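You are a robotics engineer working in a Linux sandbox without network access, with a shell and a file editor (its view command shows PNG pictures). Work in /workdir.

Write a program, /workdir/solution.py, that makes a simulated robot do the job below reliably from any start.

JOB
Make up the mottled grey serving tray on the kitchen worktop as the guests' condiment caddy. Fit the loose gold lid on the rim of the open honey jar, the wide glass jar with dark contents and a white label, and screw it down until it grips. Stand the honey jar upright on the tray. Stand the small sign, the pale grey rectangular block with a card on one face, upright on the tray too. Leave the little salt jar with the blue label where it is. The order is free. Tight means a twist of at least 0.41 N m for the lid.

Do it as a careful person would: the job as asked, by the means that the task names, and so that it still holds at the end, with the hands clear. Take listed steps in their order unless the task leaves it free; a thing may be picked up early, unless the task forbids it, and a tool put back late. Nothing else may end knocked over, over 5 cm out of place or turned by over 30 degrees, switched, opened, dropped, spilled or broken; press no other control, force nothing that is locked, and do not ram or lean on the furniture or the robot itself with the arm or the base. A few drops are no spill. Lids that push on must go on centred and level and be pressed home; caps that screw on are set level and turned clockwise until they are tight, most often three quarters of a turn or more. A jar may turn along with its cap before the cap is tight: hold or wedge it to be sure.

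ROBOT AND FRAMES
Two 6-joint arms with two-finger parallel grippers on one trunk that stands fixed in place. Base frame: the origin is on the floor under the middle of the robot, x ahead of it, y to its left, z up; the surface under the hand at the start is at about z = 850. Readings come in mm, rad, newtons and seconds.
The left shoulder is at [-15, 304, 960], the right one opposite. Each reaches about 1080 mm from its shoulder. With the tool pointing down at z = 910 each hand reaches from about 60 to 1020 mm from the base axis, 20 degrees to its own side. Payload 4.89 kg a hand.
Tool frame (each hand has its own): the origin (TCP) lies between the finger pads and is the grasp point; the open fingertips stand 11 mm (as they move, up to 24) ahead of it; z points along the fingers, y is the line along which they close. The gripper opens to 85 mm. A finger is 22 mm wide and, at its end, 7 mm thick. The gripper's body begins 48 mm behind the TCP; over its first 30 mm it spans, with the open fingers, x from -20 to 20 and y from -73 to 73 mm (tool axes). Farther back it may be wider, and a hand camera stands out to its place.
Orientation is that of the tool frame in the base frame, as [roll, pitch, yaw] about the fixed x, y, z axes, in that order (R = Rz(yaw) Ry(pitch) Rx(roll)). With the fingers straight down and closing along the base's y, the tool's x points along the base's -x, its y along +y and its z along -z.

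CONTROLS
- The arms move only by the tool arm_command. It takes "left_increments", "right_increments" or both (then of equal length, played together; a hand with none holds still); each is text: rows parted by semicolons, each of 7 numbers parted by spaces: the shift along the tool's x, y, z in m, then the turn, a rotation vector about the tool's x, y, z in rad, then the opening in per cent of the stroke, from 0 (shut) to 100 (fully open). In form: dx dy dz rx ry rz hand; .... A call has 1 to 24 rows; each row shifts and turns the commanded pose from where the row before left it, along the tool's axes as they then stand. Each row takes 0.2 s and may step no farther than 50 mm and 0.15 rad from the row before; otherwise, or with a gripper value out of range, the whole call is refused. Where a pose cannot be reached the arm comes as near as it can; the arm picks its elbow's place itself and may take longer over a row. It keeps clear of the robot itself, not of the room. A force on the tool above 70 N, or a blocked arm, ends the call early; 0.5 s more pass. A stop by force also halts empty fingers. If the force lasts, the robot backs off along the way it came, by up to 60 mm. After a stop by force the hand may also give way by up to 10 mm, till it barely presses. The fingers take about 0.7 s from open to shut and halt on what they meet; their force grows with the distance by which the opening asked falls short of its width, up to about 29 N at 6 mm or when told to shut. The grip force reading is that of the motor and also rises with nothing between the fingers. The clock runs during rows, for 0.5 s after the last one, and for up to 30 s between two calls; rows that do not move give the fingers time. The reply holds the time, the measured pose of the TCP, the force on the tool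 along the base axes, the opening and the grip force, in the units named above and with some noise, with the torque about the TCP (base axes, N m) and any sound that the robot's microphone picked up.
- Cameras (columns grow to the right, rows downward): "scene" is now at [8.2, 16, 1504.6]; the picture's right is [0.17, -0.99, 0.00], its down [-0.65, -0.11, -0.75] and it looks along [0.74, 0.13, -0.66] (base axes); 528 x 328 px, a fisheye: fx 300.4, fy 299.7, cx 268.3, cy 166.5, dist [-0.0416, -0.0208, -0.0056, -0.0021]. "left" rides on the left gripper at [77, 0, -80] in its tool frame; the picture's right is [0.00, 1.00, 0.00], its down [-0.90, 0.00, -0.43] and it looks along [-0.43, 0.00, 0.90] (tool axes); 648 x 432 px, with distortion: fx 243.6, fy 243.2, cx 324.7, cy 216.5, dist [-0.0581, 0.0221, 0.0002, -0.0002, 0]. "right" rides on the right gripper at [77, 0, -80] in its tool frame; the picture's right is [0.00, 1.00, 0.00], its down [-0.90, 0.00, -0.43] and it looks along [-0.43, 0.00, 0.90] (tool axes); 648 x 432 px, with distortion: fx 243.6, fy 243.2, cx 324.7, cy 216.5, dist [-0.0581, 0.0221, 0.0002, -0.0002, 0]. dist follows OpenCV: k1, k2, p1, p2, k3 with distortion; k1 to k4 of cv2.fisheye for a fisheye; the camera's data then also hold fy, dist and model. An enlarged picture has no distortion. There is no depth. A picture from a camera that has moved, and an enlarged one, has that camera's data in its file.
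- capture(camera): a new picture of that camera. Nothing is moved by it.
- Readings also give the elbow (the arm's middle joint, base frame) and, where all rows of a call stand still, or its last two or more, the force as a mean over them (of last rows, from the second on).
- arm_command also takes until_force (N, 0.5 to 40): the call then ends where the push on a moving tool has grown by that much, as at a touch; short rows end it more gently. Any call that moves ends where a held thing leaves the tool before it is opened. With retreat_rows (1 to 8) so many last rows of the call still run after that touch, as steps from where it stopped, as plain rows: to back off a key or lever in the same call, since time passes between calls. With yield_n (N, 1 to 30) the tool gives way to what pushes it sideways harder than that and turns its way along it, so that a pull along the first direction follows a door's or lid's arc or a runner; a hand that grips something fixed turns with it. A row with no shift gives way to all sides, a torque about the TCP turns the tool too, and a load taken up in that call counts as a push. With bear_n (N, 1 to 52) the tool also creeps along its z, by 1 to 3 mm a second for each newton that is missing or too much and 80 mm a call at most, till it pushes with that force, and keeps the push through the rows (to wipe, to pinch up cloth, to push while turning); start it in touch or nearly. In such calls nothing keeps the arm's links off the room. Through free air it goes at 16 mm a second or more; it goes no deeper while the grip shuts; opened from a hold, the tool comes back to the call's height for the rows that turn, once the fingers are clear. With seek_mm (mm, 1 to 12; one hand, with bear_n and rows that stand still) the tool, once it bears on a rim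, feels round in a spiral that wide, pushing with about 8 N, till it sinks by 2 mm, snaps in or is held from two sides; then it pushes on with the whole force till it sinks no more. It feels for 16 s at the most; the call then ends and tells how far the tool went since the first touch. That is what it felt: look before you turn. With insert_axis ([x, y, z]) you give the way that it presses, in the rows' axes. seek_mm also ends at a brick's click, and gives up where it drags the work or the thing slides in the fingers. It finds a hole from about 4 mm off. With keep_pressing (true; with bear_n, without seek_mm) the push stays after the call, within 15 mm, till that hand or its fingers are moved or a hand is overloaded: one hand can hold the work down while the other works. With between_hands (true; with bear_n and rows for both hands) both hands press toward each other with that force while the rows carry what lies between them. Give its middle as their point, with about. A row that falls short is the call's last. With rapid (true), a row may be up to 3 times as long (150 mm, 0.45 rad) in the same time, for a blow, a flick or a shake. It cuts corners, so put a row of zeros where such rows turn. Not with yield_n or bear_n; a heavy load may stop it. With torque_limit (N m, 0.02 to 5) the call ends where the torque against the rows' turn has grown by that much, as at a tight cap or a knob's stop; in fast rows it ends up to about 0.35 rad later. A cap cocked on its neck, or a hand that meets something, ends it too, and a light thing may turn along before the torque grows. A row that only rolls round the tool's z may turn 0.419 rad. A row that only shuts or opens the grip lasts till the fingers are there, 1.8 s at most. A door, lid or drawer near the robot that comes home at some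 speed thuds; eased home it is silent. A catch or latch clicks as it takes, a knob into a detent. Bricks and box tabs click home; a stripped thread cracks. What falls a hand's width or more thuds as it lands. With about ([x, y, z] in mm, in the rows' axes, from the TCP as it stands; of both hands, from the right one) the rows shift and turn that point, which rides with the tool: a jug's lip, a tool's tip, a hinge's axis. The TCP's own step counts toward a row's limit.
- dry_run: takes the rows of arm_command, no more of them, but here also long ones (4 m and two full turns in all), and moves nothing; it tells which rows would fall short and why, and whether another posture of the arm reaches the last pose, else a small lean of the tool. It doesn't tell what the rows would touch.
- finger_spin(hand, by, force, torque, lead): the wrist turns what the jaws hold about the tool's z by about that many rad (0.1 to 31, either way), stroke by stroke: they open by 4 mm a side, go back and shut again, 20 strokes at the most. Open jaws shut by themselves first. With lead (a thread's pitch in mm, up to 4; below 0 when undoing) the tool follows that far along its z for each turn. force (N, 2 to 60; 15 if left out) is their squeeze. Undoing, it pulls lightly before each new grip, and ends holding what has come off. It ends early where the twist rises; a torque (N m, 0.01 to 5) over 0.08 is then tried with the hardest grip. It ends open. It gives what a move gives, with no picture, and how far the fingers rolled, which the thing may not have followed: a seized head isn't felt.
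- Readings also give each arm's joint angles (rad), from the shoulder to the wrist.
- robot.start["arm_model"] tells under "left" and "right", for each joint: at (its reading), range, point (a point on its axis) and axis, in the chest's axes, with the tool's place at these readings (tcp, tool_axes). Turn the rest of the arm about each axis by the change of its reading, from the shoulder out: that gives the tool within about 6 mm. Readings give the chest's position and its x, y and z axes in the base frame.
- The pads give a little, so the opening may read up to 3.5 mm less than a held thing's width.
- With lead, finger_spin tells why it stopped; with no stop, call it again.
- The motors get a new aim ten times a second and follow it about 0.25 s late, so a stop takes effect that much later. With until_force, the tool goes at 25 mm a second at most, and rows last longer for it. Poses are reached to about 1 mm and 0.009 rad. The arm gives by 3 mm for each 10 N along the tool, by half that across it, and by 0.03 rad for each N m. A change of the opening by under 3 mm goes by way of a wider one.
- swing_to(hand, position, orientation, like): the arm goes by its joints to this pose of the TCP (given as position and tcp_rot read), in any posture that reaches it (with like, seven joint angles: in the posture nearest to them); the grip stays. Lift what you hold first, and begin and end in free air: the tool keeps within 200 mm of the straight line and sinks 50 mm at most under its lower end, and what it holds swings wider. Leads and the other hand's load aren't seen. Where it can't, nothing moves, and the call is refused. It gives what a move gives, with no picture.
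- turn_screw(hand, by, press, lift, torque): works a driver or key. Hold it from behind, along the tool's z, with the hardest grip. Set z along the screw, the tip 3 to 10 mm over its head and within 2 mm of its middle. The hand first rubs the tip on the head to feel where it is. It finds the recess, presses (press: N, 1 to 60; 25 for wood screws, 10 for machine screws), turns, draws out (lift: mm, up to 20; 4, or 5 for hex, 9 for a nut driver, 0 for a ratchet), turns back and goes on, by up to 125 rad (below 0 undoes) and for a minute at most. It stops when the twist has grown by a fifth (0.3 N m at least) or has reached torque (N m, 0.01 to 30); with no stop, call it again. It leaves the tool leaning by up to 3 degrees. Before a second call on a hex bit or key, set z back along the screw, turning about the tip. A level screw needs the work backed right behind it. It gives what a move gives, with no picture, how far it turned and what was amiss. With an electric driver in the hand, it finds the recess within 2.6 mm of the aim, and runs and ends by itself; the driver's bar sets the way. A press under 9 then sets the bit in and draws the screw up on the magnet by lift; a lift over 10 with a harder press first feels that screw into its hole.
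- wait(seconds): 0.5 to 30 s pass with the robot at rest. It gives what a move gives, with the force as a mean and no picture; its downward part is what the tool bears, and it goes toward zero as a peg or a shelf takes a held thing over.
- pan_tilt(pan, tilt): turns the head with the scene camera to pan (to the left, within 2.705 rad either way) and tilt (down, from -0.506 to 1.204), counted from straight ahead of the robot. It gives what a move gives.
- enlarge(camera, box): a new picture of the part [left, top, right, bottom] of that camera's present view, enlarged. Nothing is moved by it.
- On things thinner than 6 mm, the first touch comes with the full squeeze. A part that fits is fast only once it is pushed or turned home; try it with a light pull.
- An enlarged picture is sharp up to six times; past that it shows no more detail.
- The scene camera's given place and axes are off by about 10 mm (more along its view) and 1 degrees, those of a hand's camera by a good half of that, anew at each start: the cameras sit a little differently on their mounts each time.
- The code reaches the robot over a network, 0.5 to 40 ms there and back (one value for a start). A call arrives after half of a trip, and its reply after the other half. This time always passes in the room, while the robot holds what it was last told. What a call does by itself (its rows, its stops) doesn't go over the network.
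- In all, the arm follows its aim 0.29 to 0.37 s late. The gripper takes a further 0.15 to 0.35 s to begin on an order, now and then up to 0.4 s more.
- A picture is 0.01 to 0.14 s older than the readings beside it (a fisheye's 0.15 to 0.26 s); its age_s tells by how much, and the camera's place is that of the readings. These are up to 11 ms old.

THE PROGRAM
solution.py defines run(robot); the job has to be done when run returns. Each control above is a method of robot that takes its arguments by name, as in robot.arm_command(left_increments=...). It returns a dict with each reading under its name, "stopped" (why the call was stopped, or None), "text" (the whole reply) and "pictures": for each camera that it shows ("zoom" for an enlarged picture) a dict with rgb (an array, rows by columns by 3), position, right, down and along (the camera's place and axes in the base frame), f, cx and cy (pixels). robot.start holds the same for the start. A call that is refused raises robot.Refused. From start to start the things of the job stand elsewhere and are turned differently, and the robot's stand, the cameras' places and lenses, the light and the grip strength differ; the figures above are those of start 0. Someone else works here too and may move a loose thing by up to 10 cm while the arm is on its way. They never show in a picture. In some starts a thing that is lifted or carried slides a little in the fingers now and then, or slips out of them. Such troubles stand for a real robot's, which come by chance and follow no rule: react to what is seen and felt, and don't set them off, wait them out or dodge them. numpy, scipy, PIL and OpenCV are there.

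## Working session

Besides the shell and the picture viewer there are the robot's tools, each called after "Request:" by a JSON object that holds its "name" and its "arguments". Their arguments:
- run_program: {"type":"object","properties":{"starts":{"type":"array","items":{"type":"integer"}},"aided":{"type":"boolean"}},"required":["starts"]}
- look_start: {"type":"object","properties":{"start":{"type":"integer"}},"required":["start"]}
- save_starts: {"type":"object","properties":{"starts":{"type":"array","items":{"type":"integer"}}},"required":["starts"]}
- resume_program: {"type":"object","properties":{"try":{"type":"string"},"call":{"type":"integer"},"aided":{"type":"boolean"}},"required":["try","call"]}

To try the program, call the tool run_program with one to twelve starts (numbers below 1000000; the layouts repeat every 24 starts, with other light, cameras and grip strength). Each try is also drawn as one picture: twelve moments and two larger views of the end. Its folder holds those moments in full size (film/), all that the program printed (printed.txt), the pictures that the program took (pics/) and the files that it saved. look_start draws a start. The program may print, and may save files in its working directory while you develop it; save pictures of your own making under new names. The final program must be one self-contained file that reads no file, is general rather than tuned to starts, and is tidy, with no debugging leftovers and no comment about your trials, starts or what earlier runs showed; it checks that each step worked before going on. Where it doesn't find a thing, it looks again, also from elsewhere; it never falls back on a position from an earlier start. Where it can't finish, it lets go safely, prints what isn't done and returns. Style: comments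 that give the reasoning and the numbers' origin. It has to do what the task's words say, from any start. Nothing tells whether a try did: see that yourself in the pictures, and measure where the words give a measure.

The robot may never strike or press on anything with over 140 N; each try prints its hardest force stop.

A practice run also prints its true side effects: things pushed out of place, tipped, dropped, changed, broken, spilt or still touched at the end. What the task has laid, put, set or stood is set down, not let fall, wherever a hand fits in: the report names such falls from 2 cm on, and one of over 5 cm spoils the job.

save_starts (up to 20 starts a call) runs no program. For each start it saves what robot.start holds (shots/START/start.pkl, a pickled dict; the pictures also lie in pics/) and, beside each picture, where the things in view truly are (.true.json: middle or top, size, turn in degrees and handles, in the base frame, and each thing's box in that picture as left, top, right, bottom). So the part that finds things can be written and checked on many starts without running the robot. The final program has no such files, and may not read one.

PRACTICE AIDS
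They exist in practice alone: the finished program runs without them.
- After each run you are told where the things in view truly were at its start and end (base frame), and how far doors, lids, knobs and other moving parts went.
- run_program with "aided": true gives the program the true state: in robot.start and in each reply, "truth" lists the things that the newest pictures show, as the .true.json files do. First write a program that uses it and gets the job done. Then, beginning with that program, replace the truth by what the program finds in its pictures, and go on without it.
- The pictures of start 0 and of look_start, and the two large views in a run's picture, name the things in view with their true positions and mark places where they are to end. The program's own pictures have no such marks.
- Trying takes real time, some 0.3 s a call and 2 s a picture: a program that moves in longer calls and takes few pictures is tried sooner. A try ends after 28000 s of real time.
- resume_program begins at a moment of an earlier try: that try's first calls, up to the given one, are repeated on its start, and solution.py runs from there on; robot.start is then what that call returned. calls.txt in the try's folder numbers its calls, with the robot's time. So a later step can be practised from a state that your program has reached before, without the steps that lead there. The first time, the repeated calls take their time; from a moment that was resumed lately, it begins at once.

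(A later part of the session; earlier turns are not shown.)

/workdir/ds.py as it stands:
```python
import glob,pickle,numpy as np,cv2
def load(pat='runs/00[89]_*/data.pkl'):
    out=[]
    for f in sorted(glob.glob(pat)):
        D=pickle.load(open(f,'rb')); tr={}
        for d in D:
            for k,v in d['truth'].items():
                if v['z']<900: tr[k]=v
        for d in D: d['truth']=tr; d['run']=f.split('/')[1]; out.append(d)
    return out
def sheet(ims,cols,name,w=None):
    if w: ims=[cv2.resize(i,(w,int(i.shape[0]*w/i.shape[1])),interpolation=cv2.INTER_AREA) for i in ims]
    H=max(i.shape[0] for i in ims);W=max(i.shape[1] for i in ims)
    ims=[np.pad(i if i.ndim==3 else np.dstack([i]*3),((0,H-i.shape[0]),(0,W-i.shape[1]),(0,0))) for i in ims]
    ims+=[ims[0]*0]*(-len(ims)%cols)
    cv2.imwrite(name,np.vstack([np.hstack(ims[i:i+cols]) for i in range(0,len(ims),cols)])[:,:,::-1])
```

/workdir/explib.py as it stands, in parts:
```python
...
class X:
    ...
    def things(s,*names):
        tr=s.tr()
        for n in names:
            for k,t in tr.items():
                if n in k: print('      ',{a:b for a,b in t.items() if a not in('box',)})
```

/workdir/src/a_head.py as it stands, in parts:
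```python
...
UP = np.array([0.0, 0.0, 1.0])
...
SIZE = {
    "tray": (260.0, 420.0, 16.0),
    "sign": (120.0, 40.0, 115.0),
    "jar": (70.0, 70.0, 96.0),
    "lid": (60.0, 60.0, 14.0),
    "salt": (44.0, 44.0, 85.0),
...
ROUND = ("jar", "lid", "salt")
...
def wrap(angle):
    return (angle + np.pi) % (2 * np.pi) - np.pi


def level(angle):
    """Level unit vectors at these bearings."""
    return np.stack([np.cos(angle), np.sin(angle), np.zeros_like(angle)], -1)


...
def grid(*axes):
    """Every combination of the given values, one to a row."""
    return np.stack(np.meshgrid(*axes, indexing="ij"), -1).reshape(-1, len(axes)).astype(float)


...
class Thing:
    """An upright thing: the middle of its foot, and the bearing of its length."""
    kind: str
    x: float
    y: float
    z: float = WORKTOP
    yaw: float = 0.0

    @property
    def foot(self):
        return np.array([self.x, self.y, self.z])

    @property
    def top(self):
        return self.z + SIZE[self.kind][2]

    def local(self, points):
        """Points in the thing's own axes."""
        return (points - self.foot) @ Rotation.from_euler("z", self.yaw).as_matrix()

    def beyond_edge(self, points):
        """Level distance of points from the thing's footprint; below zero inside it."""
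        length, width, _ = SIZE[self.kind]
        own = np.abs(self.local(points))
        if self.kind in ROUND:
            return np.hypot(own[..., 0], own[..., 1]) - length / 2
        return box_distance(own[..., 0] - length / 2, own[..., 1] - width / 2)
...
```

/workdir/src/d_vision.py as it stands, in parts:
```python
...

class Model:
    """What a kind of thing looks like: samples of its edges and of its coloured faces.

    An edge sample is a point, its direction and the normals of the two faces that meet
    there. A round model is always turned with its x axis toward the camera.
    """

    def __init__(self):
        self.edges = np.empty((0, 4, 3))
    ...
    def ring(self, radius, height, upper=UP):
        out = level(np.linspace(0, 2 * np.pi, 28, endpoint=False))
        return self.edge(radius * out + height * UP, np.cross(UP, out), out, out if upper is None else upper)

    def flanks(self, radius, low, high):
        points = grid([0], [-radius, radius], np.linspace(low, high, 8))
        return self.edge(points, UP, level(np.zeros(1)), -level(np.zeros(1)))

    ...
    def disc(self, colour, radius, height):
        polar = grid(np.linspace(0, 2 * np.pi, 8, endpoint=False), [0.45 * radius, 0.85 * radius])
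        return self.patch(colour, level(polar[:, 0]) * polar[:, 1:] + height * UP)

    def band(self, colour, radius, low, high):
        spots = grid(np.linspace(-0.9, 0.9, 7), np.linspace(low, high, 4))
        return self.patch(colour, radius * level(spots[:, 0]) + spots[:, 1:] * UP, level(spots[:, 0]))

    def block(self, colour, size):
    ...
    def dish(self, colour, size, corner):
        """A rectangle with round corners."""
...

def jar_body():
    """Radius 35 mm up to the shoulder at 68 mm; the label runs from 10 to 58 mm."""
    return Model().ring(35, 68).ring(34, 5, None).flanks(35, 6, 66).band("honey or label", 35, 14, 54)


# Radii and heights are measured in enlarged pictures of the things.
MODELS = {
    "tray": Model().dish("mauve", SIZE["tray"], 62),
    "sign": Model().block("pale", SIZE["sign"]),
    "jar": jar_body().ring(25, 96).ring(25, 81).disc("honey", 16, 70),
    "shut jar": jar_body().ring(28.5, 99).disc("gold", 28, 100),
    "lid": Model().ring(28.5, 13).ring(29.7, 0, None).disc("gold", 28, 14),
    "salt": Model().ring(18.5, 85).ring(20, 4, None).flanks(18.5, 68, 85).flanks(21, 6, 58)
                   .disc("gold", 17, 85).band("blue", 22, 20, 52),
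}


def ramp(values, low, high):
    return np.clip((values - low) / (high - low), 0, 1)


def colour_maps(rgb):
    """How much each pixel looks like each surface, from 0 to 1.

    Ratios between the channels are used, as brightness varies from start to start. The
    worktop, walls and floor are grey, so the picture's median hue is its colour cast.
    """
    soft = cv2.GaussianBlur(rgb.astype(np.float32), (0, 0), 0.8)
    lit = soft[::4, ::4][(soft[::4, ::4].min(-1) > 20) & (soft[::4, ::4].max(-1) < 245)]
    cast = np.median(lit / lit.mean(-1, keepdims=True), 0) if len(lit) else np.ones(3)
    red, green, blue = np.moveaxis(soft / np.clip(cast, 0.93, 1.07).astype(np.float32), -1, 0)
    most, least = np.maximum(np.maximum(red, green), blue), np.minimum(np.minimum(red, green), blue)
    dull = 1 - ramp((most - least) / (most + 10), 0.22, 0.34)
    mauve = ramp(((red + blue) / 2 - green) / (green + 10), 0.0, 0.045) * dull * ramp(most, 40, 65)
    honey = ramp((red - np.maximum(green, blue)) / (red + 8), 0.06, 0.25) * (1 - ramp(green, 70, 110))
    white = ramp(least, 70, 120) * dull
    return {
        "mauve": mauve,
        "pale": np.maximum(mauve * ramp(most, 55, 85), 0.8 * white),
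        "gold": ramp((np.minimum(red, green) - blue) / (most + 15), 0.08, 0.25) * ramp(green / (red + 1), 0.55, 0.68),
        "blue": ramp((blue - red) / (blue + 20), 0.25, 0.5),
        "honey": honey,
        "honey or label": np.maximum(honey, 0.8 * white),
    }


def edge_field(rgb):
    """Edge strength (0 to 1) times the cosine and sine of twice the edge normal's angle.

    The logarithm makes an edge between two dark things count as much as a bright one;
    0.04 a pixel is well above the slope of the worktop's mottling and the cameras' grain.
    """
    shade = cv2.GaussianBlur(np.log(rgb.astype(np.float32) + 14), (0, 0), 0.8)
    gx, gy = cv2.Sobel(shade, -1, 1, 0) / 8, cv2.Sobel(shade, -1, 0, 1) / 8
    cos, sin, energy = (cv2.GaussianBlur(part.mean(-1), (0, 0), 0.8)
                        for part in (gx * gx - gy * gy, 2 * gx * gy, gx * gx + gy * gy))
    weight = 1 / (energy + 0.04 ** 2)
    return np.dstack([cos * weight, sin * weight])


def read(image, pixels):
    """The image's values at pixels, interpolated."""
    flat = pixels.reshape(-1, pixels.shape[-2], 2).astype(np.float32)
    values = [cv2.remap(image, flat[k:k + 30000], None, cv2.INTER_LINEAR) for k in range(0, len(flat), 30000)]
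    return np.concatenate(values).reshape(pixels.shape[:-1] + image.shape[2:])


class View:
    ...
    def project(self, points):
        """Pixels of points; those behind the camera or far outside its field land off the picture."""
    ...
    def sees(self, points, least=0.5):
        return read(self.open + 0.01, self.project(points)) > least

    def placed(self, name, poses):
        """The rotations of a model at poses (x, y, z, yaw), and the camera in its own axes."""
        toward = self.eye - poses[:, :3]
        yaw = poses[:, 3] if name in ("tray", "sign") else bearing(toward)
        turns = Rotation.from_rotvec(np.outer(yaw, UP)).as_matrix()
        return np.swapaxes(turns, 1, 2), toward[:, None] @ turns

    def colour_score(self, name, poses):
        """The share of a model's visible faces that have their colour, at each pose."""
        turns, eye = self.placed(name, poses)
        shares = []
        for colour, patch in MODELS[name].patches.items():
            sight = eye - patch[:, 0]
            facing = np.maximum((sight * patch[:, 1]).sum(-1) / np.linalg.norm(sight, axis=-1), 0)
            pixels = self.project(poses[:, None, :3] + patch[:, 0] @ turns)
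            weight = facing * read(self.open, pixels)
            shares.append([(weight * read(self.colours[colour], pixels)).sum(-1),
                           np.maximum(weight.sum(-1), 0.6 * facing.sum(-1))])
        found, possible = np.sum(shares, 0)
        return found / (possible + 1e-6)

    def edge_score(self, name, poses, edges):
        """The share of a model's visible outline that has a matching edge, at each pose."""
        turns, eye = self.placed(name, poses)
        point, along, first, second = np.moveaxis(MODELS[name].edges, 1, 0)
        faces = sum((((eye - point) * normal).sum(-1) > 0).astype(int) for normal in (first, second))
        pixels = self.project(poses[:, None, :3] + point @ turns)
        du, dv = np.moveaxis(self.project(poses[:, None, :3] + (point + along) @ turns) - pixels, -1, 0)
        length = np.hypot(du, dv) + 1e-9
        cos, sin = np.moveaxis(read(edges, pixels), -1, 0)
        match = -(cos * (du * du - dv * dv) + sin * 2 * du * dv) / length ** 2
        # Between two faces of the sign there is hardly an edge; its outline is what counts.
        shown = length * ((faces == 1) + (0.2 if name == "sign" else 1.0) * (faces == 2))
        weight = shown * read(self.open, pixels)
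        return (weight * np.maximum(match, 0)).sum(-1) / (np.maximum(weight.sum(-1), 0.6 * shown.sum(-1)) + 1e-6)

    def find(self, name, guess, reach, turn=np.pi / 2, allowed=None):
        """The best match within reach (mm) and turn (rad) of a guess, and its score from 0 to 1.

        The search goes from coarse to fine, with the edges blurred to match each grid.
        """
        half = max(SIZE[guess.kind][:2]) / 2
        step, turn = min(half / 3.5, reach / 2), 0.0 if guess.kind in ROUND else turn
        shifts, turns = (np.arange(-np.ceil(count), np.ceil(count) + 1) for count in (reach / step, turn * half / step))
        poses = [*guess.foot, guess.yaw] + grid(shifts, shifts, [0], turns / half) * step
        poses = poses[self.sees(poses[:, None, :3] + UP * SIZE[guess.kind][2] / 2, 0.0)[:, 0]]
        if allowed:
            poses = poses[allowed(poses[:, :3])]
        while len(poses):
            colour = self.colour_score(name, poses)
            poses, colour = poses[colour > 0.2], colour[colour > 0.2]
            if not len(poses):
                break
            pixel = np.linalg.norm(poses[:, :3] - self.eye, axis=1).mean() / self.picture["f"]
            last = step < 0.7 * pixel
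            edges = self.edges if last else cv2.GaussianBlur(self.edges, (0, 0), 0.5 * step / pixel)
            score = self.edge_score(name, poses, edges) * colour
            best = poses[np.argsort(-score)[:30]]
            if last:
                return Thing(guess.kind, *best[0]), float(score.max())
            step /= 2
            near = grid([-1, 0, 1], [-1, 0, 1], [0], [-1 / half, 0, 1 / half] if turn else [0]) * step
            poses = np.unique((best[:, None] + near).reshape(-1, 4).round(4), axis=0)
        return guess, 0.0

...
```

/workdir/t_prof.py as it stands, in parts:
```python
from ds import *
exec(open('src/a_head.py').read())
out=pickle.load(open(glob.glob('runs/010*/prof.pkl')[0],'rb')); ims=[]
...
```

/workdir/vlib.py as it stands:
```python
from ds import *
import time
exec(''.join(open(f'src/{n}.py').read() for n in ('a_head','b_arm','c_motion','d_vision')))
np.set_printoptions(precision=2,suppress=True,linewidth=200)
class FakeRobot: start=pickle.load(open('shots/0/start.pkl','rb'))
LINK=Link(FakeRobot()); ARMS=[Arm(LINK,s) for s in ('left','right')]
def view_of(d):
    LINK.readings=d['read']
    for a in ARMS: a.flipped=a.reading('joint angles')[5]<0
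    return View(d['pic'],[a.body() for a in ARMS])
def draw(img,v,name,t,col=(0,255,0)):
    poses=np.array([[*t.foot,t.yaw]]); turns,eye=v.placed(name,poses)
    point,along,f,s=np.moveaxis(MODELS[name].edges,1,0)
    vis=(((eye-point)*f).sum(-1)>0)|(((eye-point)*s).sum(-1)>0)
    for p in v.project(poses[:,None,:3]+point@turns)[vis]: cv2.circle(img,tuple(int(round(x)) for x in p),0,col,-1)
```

View /tmp/s.png

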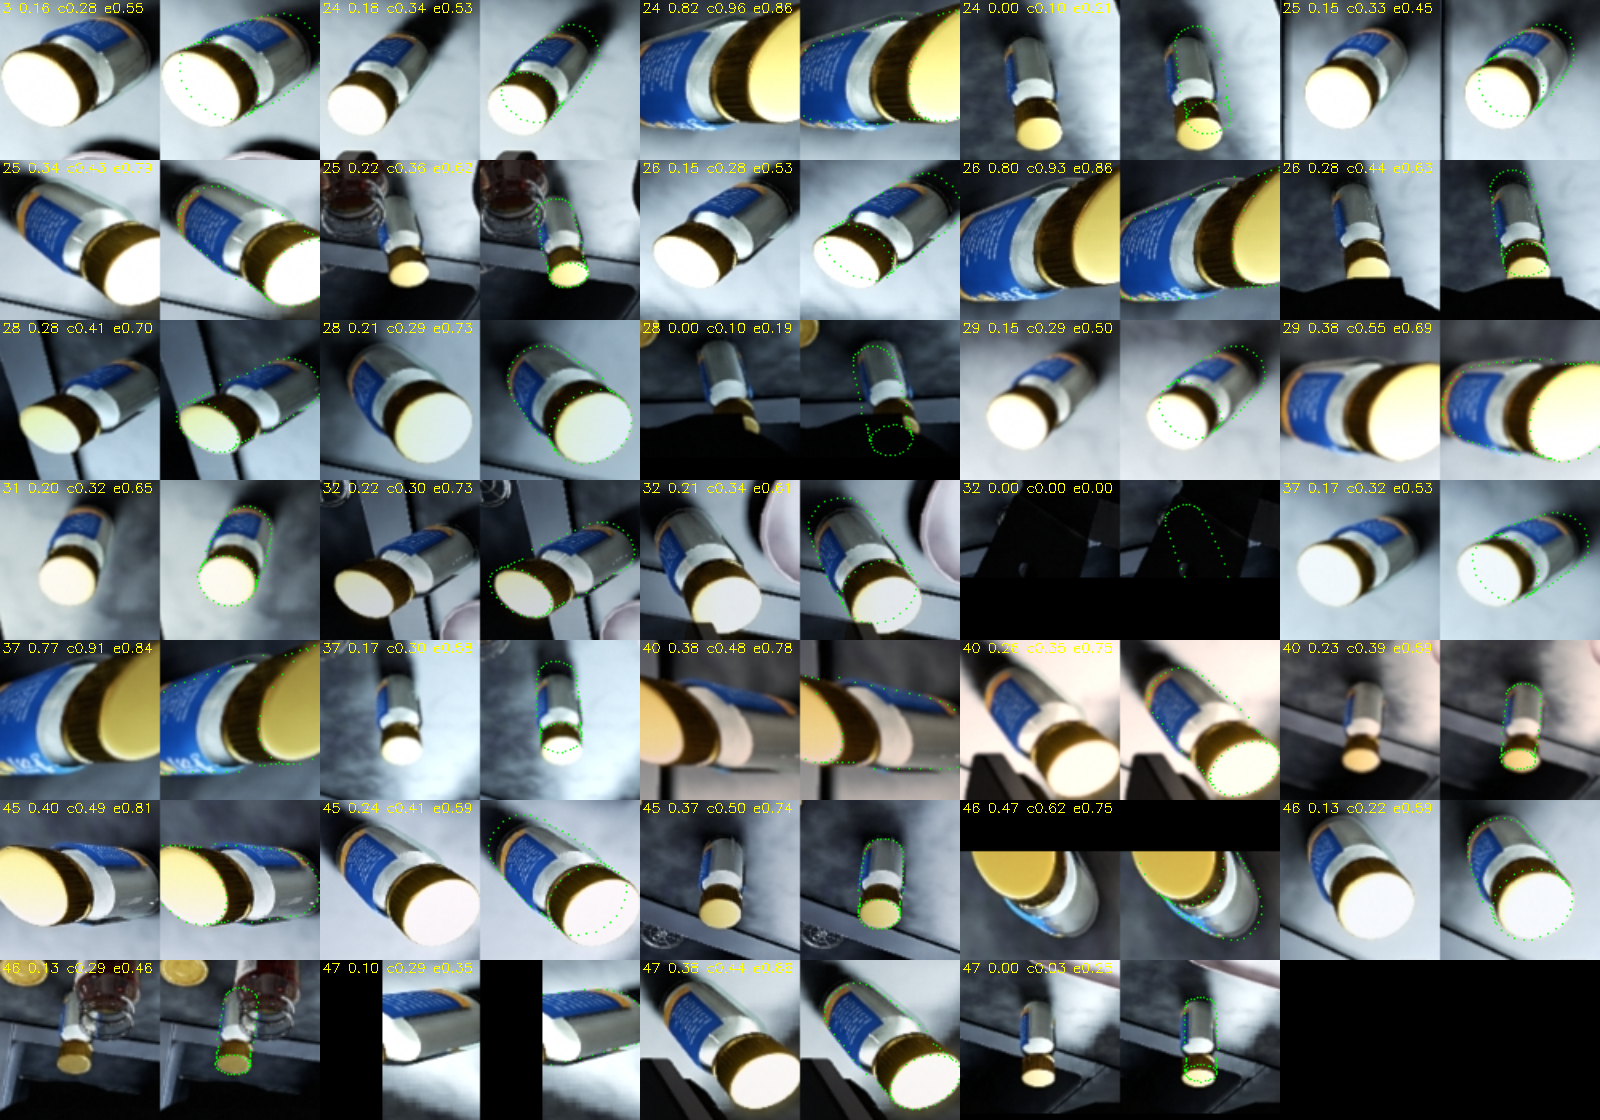

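```bash
cd /workdir && python3 - <<'EOF'
s=open('src/d_vision.py').read()
i=s.index("def jar_body"); j=s.index("def ramp")
s=s[:i]+'''def jar_body():
    """The label, and the honey beside it, run from 7 to 60 mm; the shoulder begins at 68 mm."""
    return Model().ring(35, 60, None).ring(34, 7, None).flanks(35, 6, 66).band("honey or label", 35, 14, 54)


# Radii and heights are measured in enlarged pictures of the things.
MODELS = {
    "tray": Model().dish("mauve", SIZE["tray"], 62),
    "sign": Model().block("pale", SIZE["sign"]),
    "jar": jar_body().ring(25, 96).ring(24, 82).disc("honey or dark", 16, 70),
    "shut jar": jar_body().ring(28.5, 99).ring(29.7, 86, None).disc("gold or glare", 28, 100),
    "lid": Model().ring(28.5, 13).ring(29.7, 0, None).disc("gold or glare", 28, 14),
    "salt": Model().ring(18.5, 85).ring(18.5, 68, None).ring(20, 4, None).flanks(18.5, 68, 85).flanks(21, 6, 58)
                   .disc("gold or glare", 17, 85).band("gold", 18.5, 72, 81).band("blue or salt", 22, 20, 52),
}


'''+s[j:]
i=s.index("    white = ramp(least"); j=s.index("def edge_field")
s=s[:i]+'''    white = ramp(least, 70, 120) * dull
    gold = ramp((np.minimum(red, green) - blue) / (most + 15), 0.08, 0.25) * ramp(green / (red + 1), 0.5, 0.62)
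    bluish = (blue - red) / (blue + 20)
    return {
        "mauve": mauve,
        "pale": np.maximum(mauve * ramp(most, 55, 85), 0.8 * white * (1 - ramp(bluish, 0.05, 0.12))),
        "gold": gold,
        "gold or glare": np.maximum(gold * ramp(most, 40, 70), 0.7 * ramp(soft.min(-1), 200, 230)),
        "blue or salt": np.maximum(ramp(bluish, 0.25, 0.5), 0.6 * dull * ramp(most, 35, 60)),
        "honey or dark": np.maximum(honey, 0.7 * (1 - ramp(most, 50, 90))),
        "honey or label": np.maximum(honey, 0.8 * white),
    }


'''+s[j:]
i=s.index("    def colour_score"); j=s.index("    def edge_score")
s=s[:i]+'''    def colour_score(self, name, poses, clear):
        """How well a model's visible faces have their colours; one wrong face spoils the match."""
        turns, eye = self.placed(name, poses)
        logs = seen = whole = 0
        for colour, patch in MODELS[name].patches.items():
            sight = eye - patch[:, 0]
            facing = np.maximum((sight * patch[:, 1]).sum(-1) / np.linalg.norm(sight, axis=-1), 0)
            pixels = self.project(poses[:, None, :3] + patch[:, 0] @ turns)
            weight = facing * read(clear, pixels)
            share = (weight * read(self.colours[colour], pixels)).sum(-1) / (weight.sum(-1) + 1e-6)
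            logs, seen = logs + weight.mean(-1) * np.log(share + 0.02), seen + weight.mean(-1)
            whole = whole + facing.mean(-1)
        return np.exp(logs / (seen + 1e-6)) * np.minimum(seen / (ENOUGH_SEEN * whole + 1e-6), 1)

'''+s[j:]
s=s.replace("def edge_score(self, name, poses, edges):","def edge_score(self, name, poses, edges, clear):")
s=s.replace("weight = shown * read(self.open, pixels)","weight = shown * read(clear, pixels)")
s=s.replace("(np.maximum(weight.sum(-1), 0.6 * shown.sum(-1)) + 1e-6)","(np.maximum(weight.sum(-1), ENOUGH_SEEN * shown.sum(-1)) + 1e-6)")
s=s.replace("def find(self, name, guess, reach, turn=np.pi / 2, allowed=None):","def find(self, name, guess, reach, turn=np.pi / 2, others=(), allowed=None):")
s=s.replace('''        half = max(SIZE[guess.kind][:2]) / 2
''','''        clear = self.open.copy()
        for other in others:
            cv2.fillConvexPoly(clear, cv2.convexHull(self.project(other.corners).round().astype(np.int32)), 0)
        half = max(SIZE[guess.kind][:2]) / 2
''')
s=s.replace("self.colour_score(name, poses)","self.colour_score(name, poses, clear)").replace("self.edge_score(name, poses, edges)","self.edge_score(name, poses, edges, clear)")
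s=s.replace("class Model:","ENOUGH_SEEN = 0.6               # a match counts in full once this share of a thing is in sight\n\n\nclass Model:",1)
open('src/d_vision.py','w').write(s)
s=open('src/a_head.py').read()
s=s.replace('''    def local(self, points):''','''    @property
    def corners(self):
        """Points round the foot and the top; a round thing is taken as twelve-sided."""
        length, width, height = SIZE[self.kind]
        if self.kind in ROUND:
            outline = length / 2 * level(np.arange(12) * np.pi / 6)
        else:
            outline = grid([-length / 2, length / 2], [-width / 2, width / 2]) @ level(self.yaw + np.r_[0, np.pi / 2])
        return self.foot + np.concatenate([outline, outline + height * UP])

    def local(self, points):''')
open('src/a_head.py','w').write(s)
EOF
cat > t_find.py <<'EOF'
from vlib import *
import sys
D=load()
tags=sys.argv[1].split(','); R=float(sys.argv[2])
for d in D:
    if d['tag'] not in tags: continue
    t0=time.time(); v=view_of(d); line=f"{d['run'][9:]:3s} {d['tag']:9s}"
    T={k:Thing(**x) for k,x in d['truth'].items()}
    loc={k:v.find(k,t,50 if d['cam']=='scene' else 15,0.1) for k,t in T.items()}
    for k in ('tray','salt','sign','lid','jar'):
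        if k not in d['truth']: continue
        t=T[k]
        mid=(t.foot+UP*SIZE[k][2]/2)[None,None]
        vis=v.sees(mid).all()
        others=[(loc[o][0] if loc[o][1]>0.25 else T[o]) for o in T if o not in (k,'tray')] if d['cam']!='scene' else [loc[o][0] for o in ('salt','sign','lid','jar')[:('tray','salt','sign','lid','jar').index(k)-1] if k!='tray' and o in loc]
        g=replace(t,x=t.x+13,y=t.y-7,yaw=t.yaw+.1)
        near=lambda p:np.hypot(p[:,0],p[:,1])<1200
        a,s=v.find(k,g,R,others=others,allowed=near)
        b,sb=v.find(k,g,R,others=others,allowed=lambda p:near(p)&(np.linalg.norm(p-t.foot,axis=1)>(70 if k!='tray' else 150)))
        if np.hypot(b.x-t.x,b.y-t.y)<45: sb=0
        e=f"{a.x-t.x:4.0f},{a.y-t.y:4.0f}"+(f",{np.degrees(wrap(2*(a.yaw-t.yaw))/2):3.0f}" if k not in ROUND else '')
        line+=f" |{k if vis else k.upper()} {s:.2f}/{sb:.2f} {e}" if s>0.12 else f" |{k if vis else k.upper()} -"
    print(line,f"{time.time()-t0:.1f}s",flush=True)
EOF
python3 t_find.py zoom 450 > /tmp/a.txt & python3 t_find.py jar_wide,sign_wide 120 > /tmp/b.txt; wait; cat /tmp/a.txt /tmp/b.txt
```

```text
3   zoom      |tray 0.81/0.36    2, -15,  1 |salt 0.54/0.34    7, -14 |sign 0.74/0.33    7, -11, -0 |lid 0.82/0.00    1, -12 |jar 0.49/0.17    4, -12 26.4s
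24  zoom      |tray 0.83/0.43  -50,  -7,  1 |salt 0.70/0.33  -30,  -6 |sign 0.59/0.39  -42, -12, -6 |lid 0.78/0.03  -29,  -5 |jar 0.54/0.23  -31,  -7 15.1s
25  zoom      |tray 0.87/0.39    9,   0, -1 |salt 0.55/0.36    4,  -1 |sign 0.73/0.38    8,   4, -0 |lid 0.82/0.05    0,   3 |jar 0.35/0.23    2,   0 23.0s
26  zoom      |tray 0.92/0.36    8,  20, -1 |salt 0.70/0.30    8,  19 |sign 0.67/0.35    4,  20,  1 |lid 0.79/0.00    2,  20 |jar 0.49/0.22    4,  22 15.3s
28  zoom      |tray 0.97/0.42    6,  16, -1 |salt 0.55/0.31    3,  18 |sign 0.66/0.44   15,  20, -2 |lid 0.76/0.47    3,  19 |jar 0.48/0.24    7,  18 14.1s
29  zoom      |tray 0.92/0.30    5,  10,  2 |salt 0.67/0.31   18,  -1 |sign 0.55/0.34    2,   4, -5 |lid 0.80/0.00   13,  -1 |jar 0.57/0.23   14,   2 15.6s
31  zoom      |tray 0.97/0.38   19,   1,  0 |salt 0.74/0.32   15,   0 |sign 0.78/0.36   17,   6,  1 |lid 0.76/0.08    9,   0 |jar 0.55/0.21   12,   2 7.7s
32  zoom      |tray 0.90/0.36  -20,   1,  1 |salt 0.49/0.33  -11,  -1 |sign 0.43/0.43 -109,-240, 31 |lid 0.81/0.00  -15,   0 |jar 0.54/0.22  -17,   0 6.0s
37  zoom      |tray 0.93/0.45   -8,  -1, -1 |salt 0.69/0.40   -5,   2 |sign 0.64/0.34   -5,   0, -6 |lid 0.82/0.06   -7,   0 |jar 0.49/0.23   -6,   0 9.1s
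40  zoom      |tray 0.89/0.39    8,   8, -2 |salt 0.61/0.41   12,   8 |sign 0.65/0.44   12,   9, -0 |lid 0.80/0.11    9,   7 |jar 0.54/0.24   10,   8 8.7s
45  zoom      |tray 0.55/0.38   64,  23,  4 |salt 0.60/0.39   43, -10 |sign 0.56/0.40   34,   7, -0 |lid 0.87/0.00   34,  -8 |jar 0.52/0.30   32,   0 8.9s
46  zoom      |tray 0.89/0.47  -31, -16, -1 |salt 0.45/0.42  -19,  -7 |sign 0.58/0.37  -24, -12, -2 |lid 0.87/0.08  -21,  -9 |jar 0.40/0.25  -22,  -8 7.9s
47  zoom      |tray 0.74/0.39  -37, -30, -1 |salt 0.52/0.43  -39, -15 |SIGN 0.45/0.45  208,-311, 43 |lid 0.82/0.18  -27, -14 |jar 0.57/0.20  -23, -22 7.4s
3   jar_wide  |tray 0.95/0.31   -3,   6,  1 |salt 0.59/0.02   -5,   2 |sign 0.75/0.33   -4,   7, -0 |LID - |jar 0.73/0.12   -6,   2 4.7s
3   sign_wide |tray 0.73/0.22    6,   0, -1 |SALT - |sign 0.84/0.31    6,  -6, -0 |LID - |jar 0.32/0.14    5,   4 2.3s
24  jar_wide  |tray 0.72/0.36    1, -11, -0 |salt 0.55/0.01   -7, -16 |sign 0.72/0.33    3,   2,  1 |lid 0.93/0.04  -12, -11 |jar 0.88/0.13   -7,  -6 1.7s
24  sign_wide |tray 0.63/0.24    3,   2,  2 |salt 0.40/0.06  -14, -10 |sign 0.72/0.38   -5,   7,  0 |lid 0.89/0.00  -21,  -6 |jar 0.52/0.23  -16,  -1 1.7s
25  jar_wide  |tray 0.94/0.30    3,   5, -1 |salt 0.54/0.03   -3,  -2 |sign 0.45/0.45  140, -63,-51 |lid 0.98/0.00   -5,   5 |jar 0.84/0.12   -1,   5 1.7s
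25  sign_wide |tray 0.37/0.34    3,  -0,  1 |salt 0.62/0.05   -1,  -4 |sign 0.73/0.35    3,   3,  0 |lid 0.93/0.00   -4,  -1 |jar 0.50/0.21    1,  -3 1.9s
26  jar_wide  |tray 0.91/0.36   -0,   2,  0 |salt 0.52/0.07   -2,   6 |sign 0.76/0.35   -0,   1, -2 |lid 0.89/0.00   -1,   7 |jar 0.72/0.13    2,   4 2.1s
26  sign_wide |tray 0.77/0.30   -1,  -0, -0 |salt 0.52/0.10    1,   5 |sign 0.80/0.31    3,  -1, -1 |lid 0.91/0.00    2,   6 |jar 0.59/0.17    4,   1 1.9s
28  jar_wide  |tray 0.80/0.58   -6,   2, -0 |salt 0.47/0.04    8,   3 |sign 0.73/0.38   -1,   2, -0 |lid 0.91/0.00    7,   0 |jar 0.72/0.12    1,   2 2.2s
28  sign_wide |tray 0.61/0.25    2,   3,  0 |salt 0.19/0.04   11,   5 |sign 0.79/0.46   -0,  -4,  1 |lid 0.90/0.00    9,  -1 |jar 0.53/0.18    2,  -4 1.9s
29  jar_wide  |TRAY 1.00/0.27   -3,   0, -0 |salt 0.51/0.02    0,   0 |sign 0.37/0.37    1,  -3, -1 |lid 0.97/0.07    0,   1 |jar 0.78/0.11   -0,   4 2.0s
29  sign_wide |tray 0.98/0.34   -3,  -1,  0 |SALT - |sign 0.73/0.26   -4,  -1,  0 |LID - |JAR - 2.4s
31  jar_wide  |TRAY 0.94/0.30   -2,  -3, -0 |salt 0.54/0.06   -5,  -2 |SIGN 0.32/0.32  146,-143,-29 |lid 0.96/0.06   -3,   2 |jar 0.74/0.12   -1,   2 1.9s
31  sign_wide |tray 0.85/0.31   -5,  16,  0 |SALT - |sign 0.72/0.39   -8,   5,  1 |LID - |JAR - 1.8s
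32  jar_wide  |tray 0.82/0.52    1,  -4,  1 |salt 0.45/0.01    6,  -3 |sign 0.77/0.39    0,  -9, -0 |lid 0.95/0.05    8,  -9 |jar 0.77/0.13    3, -11 2.0s
32  sign_wide |tray 0.45/0.13  -10,  10, -0 |SALT - |sign 0.71/0.31  -13,   1,  1 |LID 0.65/0.00    1,   5 |jar 0.48/0.13   -3,   4 1.8s
37  jar_wide  |tray 0.90/0.56    3,   1, -1 |salt 0.55/0.05    1,  -2 |sign 0.73/0.24    2,  -3,  0 |LID 0.62/0.05    4,  -1 |jar 0.76/0.11    1,   0 2.4s
37  sign_wide |tray 0.54/0.18   -4,   1,  2 |salt 0.51/0.04   -1,  -2 |sign 0.77/0.44   -3,  -1,  0 |lid 0.91/0.00   -2,  -1 |jar 0.45/0.14   -4,   1 2.3s
40  jar_wide  |tray 0.69/0.39    6,   4, -0 |salt 0.67/0.02    6,  -5 |sign 0.74/0.27   -1,   3,  0 |LID - |jar 0.81/0.10    2,   2 2.1s
40  sign_wide |tray 0.61/0.31    7,   1,  1 |salt 0.58/0.10    8, -13 |sign 0.77/0.16    1,  -3,  1 |LID - |jar 0.59/0.15    4,  -6 2.4s
45  jar_wide  |tray 0.91/0.49    3,   3, -1 |salt 0.67/0.03    2,   1 |sign 0.77/0.32    1,   0,  0 |LID 0.36/0.00    5,   4 |jar 0.82/0.12   -1,   2 2.2s
45  sign_wide |tray 0.55/0.23   -1,  -2, -0 |salt 0.68/0.00    2,  -4 |sign 0.79/0.38    1,  -1,  1 |lid 0.94/0.00    0,  -3 |jar 0.63/0.18   -0,  -1 2.0s
46  jar_wide  |TRAY 0.91/0.24   -1,  -9, -0 |salt 0.75/0.21   -3,  -2 |sign 0.65/0.55    2,  -7, -0 |LID 0.22/0.15   17,  30 |jar 0.76/0.10   -2,  -1 2.2s
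46  sign_wide |tray 0.47/0.30   -6,  -2, -0 |salt 0.65/0.10   -6,  10 |sign 0.78/0.40   -0,   1, -0 |lid 0.92/0.00   -5,   9 |jar 0.47/0.15   -7,   9 2.0s
47  jar_wide  |tray 0.80/0.50    1,  -3, -0 |salt 0.13/0.06   -9,  -1 |sign 0.76/0.27   -3,   3, -1 |lid 0.90/0.19   -6,  -4 |jar 0.84/0.14   -3,  -1 2.2s
47  sign_wide |TRAY 0.45/0.26    4,   0, -0 |SALT - |sign 0.77/0.31    1,   4, -0 |lid 0.90/0.19   -3,  -4 |jar 0.45/0.18   -3,   3 2.1s
```

```bash
cd /workdir && cat > t_sign.py <<'EOF'
from vlib import *
import sys
D=load()
def ef(rgb,c):
    shade = cv2.GaussianBlur(np.log(rgb.astype(np.float32) + 14), (0, 0), 0.8)
    gx, gy = cv2.Sobel(shade, -1, 1, 0) / 8, cv2.Sobel(shade, -1, 0, 1) / 8
    cos, sin, energy = (cv2.GaussianBlur(part.mean(-1), (0, 0), 0.8) for part in (gx * gx - gy * gy, 2 * gx * gy, gx * gx + gy * gy))
    w=1/(energy+c*c); return np.dstack([cos*w,sin*w])
tags=sys.argv[1].split(','); R=float(sys.argv[2]); ims=[]
for d in D:
    if d['tag'] not in tags: continue
    v=view_of(d); line=f"{d['run'][9:]:3s} {d['tag']:9s}"
    T={k:Thing(**x) for k,x in d['truth'].items()}; t=T['sign']; img=v.rgb.copy()
    near=lambda p:np.hypot(p[:,0],p[:,1])<1200
    for c in (0.04,0.1):
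        v.edges=ef(v.rgb,c)
        a,s=v.find('sign',t,45 if d['cam']=='scene' else 15,0.15)
        b,sb=v.find('sign',t,R,others=[a],allowed=near)
        P=np.array([[*a.foot,a.yaw]])
        line+=f" | {c} {s:.2f} (col {v.colour_score('sign',P,v.open)[0]:.2f}) / {sb:.2f}"
    draw(img,v,'sign',a); draw(img,v,'sign',b,(255,0,0)); ims.append(np.hstack([img,(np.dstack([v.colours['pale']]*3)*255).astype(np.uint8)]))
    print(line,flush=True)
sheet(ims[:12],2,sys.argv[3],w=800)
EOF
python3 t_sign.py zoom 350 /tmp/s.png > /tmp/a.txt & python3 t_sign.py jar_wide 200 /tmp/s2.png > /tmp/b.txt; wait; cat /tmp/a.txt /tmp/b.txt
```

```text
3   zoom      | 0.04 0.74 (col 0.80) / 0.31 | 0.1 0.69 (col 0.80) / 0.22
24  zoom      | 0.04 0.58 (col 0.70) / 0.38 | 0.1 0.50 (col 0.69) / 0.33
25  zoom      | 0.04 0.74 (col 0.85) / 0.39 | 0.1 0.65 (col 0.85) / 0.28
26  zoom      | 0.04 0.67 (col 0.72) / 0.36 | 0.1 0.62 (col 0.72) / 0.31
28  zoom      | 0.04 0.66 (col 0.71) / 0.43 | 0.1 0.62 (col 0.71) / 0.33
29  zoom      | 0.04 0.55 (col 0.60) / 0.34 | 0.1 0.51 (col 0.57) / 0.25
31  zoom      | 0.04 0.78 (col 0.83) / 0.36 | 0.1 0.74 (col 0.83) / 0.28
32  zoom      | 0.04 0.63 (col 0.69) / 0.43 | 0.1 0.58 (col 0.68) / 0.35
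37  zoom      | 0.04 0.64 (col 0.75) / 0.34 | 0.1 0.57 (col 0.75) / 0.30
40  zoom      | 0.04 0.65 (col 0.71) / 0.40 | 0.1 0.61 (col 0.71) / 0.40
45  zoom      | 0.04 0.56 (col 0.66) / 0.40 | 0.1 0.49 (col 0.66) / 0.32
46  zoom      | 0.04 0.58 (col 0.68) / 0.37 | 0.1 0.49 (col 0.67) / 0.31
47  zoom      | 0.04 0.09 (col 0.30) / 0.45 | 0.1 0.07 (col 0.30) / 0.36
3   jar_wide  | 0.04 0.75 (col 0.83) / 0.41 | 0.1 0.70 (col 0.83) / 0.30
24  jar_wide  | 0.04 0.72 (col 0.81) / 0.35 | 0.1 0.61 (col 0.76) / 0.29
25  jar_wide  | 0.04 0.22 (col 0.55) / 0.45 | 0.1 0.20 (col 0.56) / 0.33
26  jar_wide  | 0.04 0.77 (col 0.82) / 0.38 | 0.1 0.70 (col 0.82) / 0.31
28  jar_wide  | 0.04 0.73 (col 0.80) / 0.44 | 0.1 0.65 (col 0.80) / 0.35
29  jar_wide  | 0.04 0.37 (col 0.78) / 0.52 | 0.1 0.32 (col 0.77) / 0.45
31  jar_wide  | 0.04 0.00 (col 0.40) / 0.45 | 0.1 0.00 (col 0.40) / 0.34
32  jar_wide  | 0.04 0.77 (col 0.83) / 0.37 | 0.1 0.71 (col 0.83) / 0.28
37  jar_wide  | 0.04 0.72 (col 0.81) / 0.43 | 0.1 0.65 (col 0.81) / 0.30
40  jar_wide  | 0.04 0.74 (col 0.82) / 0.36 | 0.1 0.64 (col 0.82) / 0.32
45  jar_wide  | 0.04 0.78 (col 0.81) / 0.38 | 0.1 0.71 (col 0.81) / 0.31
46  jar_wide  | 0.04 0.65 (col 0.82) / 0.56 | 0.1 0.60 (col 0.82) / 0.43
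47  jar_wide  | 0.04 0.76 (col 0.83) / 0.38 | 0.1 0.67 (col 0.84) / 0.32
```

View /tmp/s2.png

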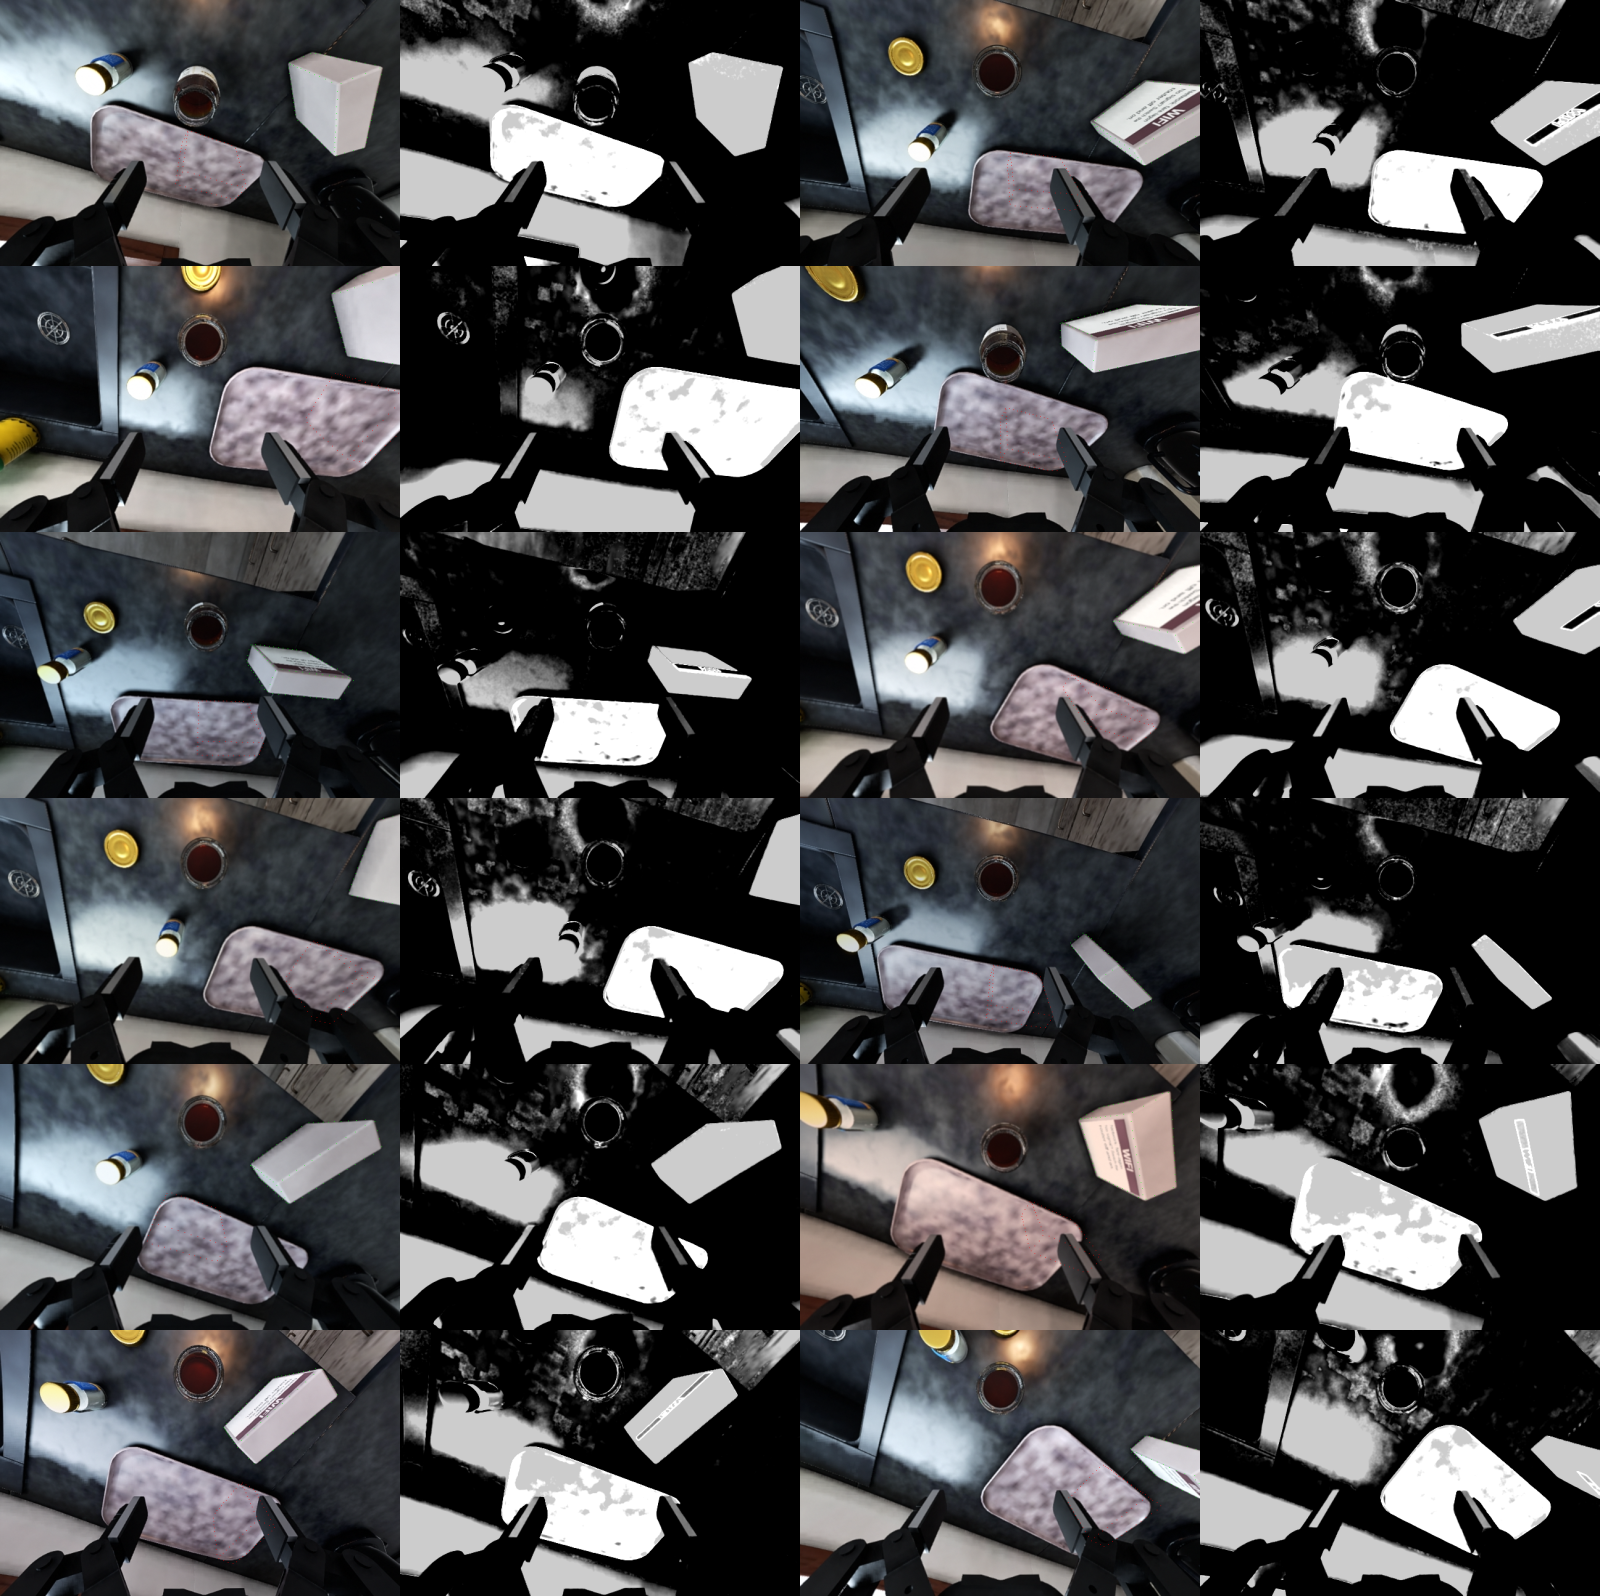

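```bash
cd /workdir && cat > t_plain.py <<'EOF'
from vlib import *
D=load()
for d in D:
    if d['tag'] not in ('zoom','sign_wide'): continue
    v=view_of(d); T={k:Thing(**x) for k,x in d['truth'].items()}
    s,sc=v.find('sign',T['sign'],45 if d['cam']=='scene' else 15,0.15); t,_=v.find('tray',T['tray'],60 if d['cam']=='scene' else 15,0.1)
    if sc<0.4: continue
    sh=cv2.GaussianBlur(np.log(v.rgb.astype(np.float32).mean(-1)+14),(0,0),1.0)
    g=np.hypot(cv2.Sobel(sh,-1,1,0),cv2.Sobel(sh,-1,0,1))/8
    g=cv2.medianBlur(g,5)
    def samp(t,pts):
        P=t.foot+pts@Rotation.from_euler('z',t.yaw).as_matrix().T
        ok=v.sees(P[None])[0]; px=v.project(P[ok][None])
        return read(g,px)[0], read(v.rgb.astype(np.float32),px)[0]
    a,ca=samp(s,grid(np.linspace(-45,45,8),[-5,5],[115])); b,cb=samp(t,grid(np.linspace(-100,100,9),np.linspace(-170,170,13),[7]))
    print(d['run'][9:],d['tag'],'sign',np.percentile(a,[20,50,80])*1000,'tray',np.percentile(b,[20,50,80])*1000,np.median(ca,0),np.median(cb,0))
EOF
python3 t_plain.py
```

```text
3 zoom sign [2.52 3.03 4.03] tray [30.45 42.67 59.48] [167.   152.52 146.5 ] [103.23  92.2   92.91]
3 sign_wide sign [1.37 1.93 5.84] tray [19.69 29.52 47.43] [155.74 144.58 139.03] [124.96 112.96 117.94]
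24 zoom sign [2.15 4.05 5.92] tray [30.49 42.83 56.  ] [167.39 158.92 160.27] [113.86 104.34 112.92]
24 sign_wide sign [0.91 1.24 1.48] tray [ 9.72 14.58 24.4 ] [209.09 200.66 200.34] [152.83 143.41 157.41]
25 zoom sign [1.14 1.4  2.1 ] tray [28.3  39.42 51.68] [195.   176.61 173.82] [131.13 112.23 118.27]
25 sign_wide sign [0.81 0.95 1.27] tray [ 7.98 12.05 21.13] [206.39 196.95 197.7 ] [165.21 156.98 168.28]
26 zoom sign [2.4  4.35 5.42] tray [29.57 42.61 63.89] [155.58 149.93 153.47] [102.55  96.21 106.03]
26 sign_wide sign [1.29 1.44 1.63] tray [10.2  18.17 30.71] [177.46 169.36 171.56] [131.38 124.22 137.1 ]
28 zoom sign [2.81 3.63 4.39] tray [27.21 40.1  54.46] [197.57 188.52 189.44] [142.15 129.88 139.55]
28 sign_wide sign [1.24 1.39 1.56] tray [ 7.38 16.33 27.74] [151.21 152.22 158.79] [120.58 122.78 136.27]
29 zoom sign [2.52 3.29 6.98] tray [32.86 44.55 60.39] [142.05 128.33 126.44] [87.71 76.58 80.82]
29 sign_wide sign [1.4  2.01 3.78] tray [18.56 26.72 37.66] [156.95 143.96 144.01] [123.83 111.83 119.94]
31 zoom sign [2.01 2.51 3.13] tray [28.07 40.36 60.74] [177.71 172.15 179.31] [118.62 112.36 126.57]
31 sign_wide sign [0.94 1.6  2.45] tray [13.09 26.54 40.23] [153.19 145.   150.78] [121.5  113.88 127.88]
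32 zoom sign [2.56 3.88 5.21] tray [24.19 41.26 60.75] [156.13 144.89 148.03] [119.74 108.38 118.11]
32 sign_wide sign [0.9  1.45 2.09] tray [ 4.06  9.79 22.48] [173.03 169.14 175.5 ] [183.74 191.06 204.93]
37 zoom sign [2.08 4.02 4.42] tray [30.54 44.53 62.79] [152.78 144.64 144.87] [89.11 81.21 87.35]
37 sign_wide sign [0.72 1.04 1.7 ] tray [ 9.61 17.   24.69] [201.85 200.25 205.42] [146.08 141.06 155.91]
40 zoom sign [2.57 3.36 3.91] tray [31.58 44.25 60.36] [172.5 161.3 160.3] [109.63  99.23 105.83]
40 sign_wide sign [0.8  1.38 1.98] tray [ 5.59 10.21 22.97] [217.54 186.18 175.91] [191.61 163.66 162.78]
45 zoom sign [1.87 2.22 2.45] tray [27.21 38.51 57.  ] [149.34 148.55 157.16] [ 90.8   88.2  100.05]
45 sign_wide sign [0.85 0.98 1.46] tray [ 8.03 14.69 24.75] [206.45 197.7  204.84] [153.4  143.35 161.02]
46 zoom sign [2.44 4.39 4.82] tray [26.53 39.82 58.66] [153.34 141.44 138.98] [106.08  94.02  98.84]
46 sign_wide sign [0.86 1.23 1.38] tray [ 5.59 11.38 23.32] [185.27 178.   180.5 ] [172.63 165.81 176.61]
47 sign_wide sign [1.3  1.75 2.35] tray [ 3.95  9.41 18.98] [193.53 178.46 176.25] [212.97 211.18 219.81]
```

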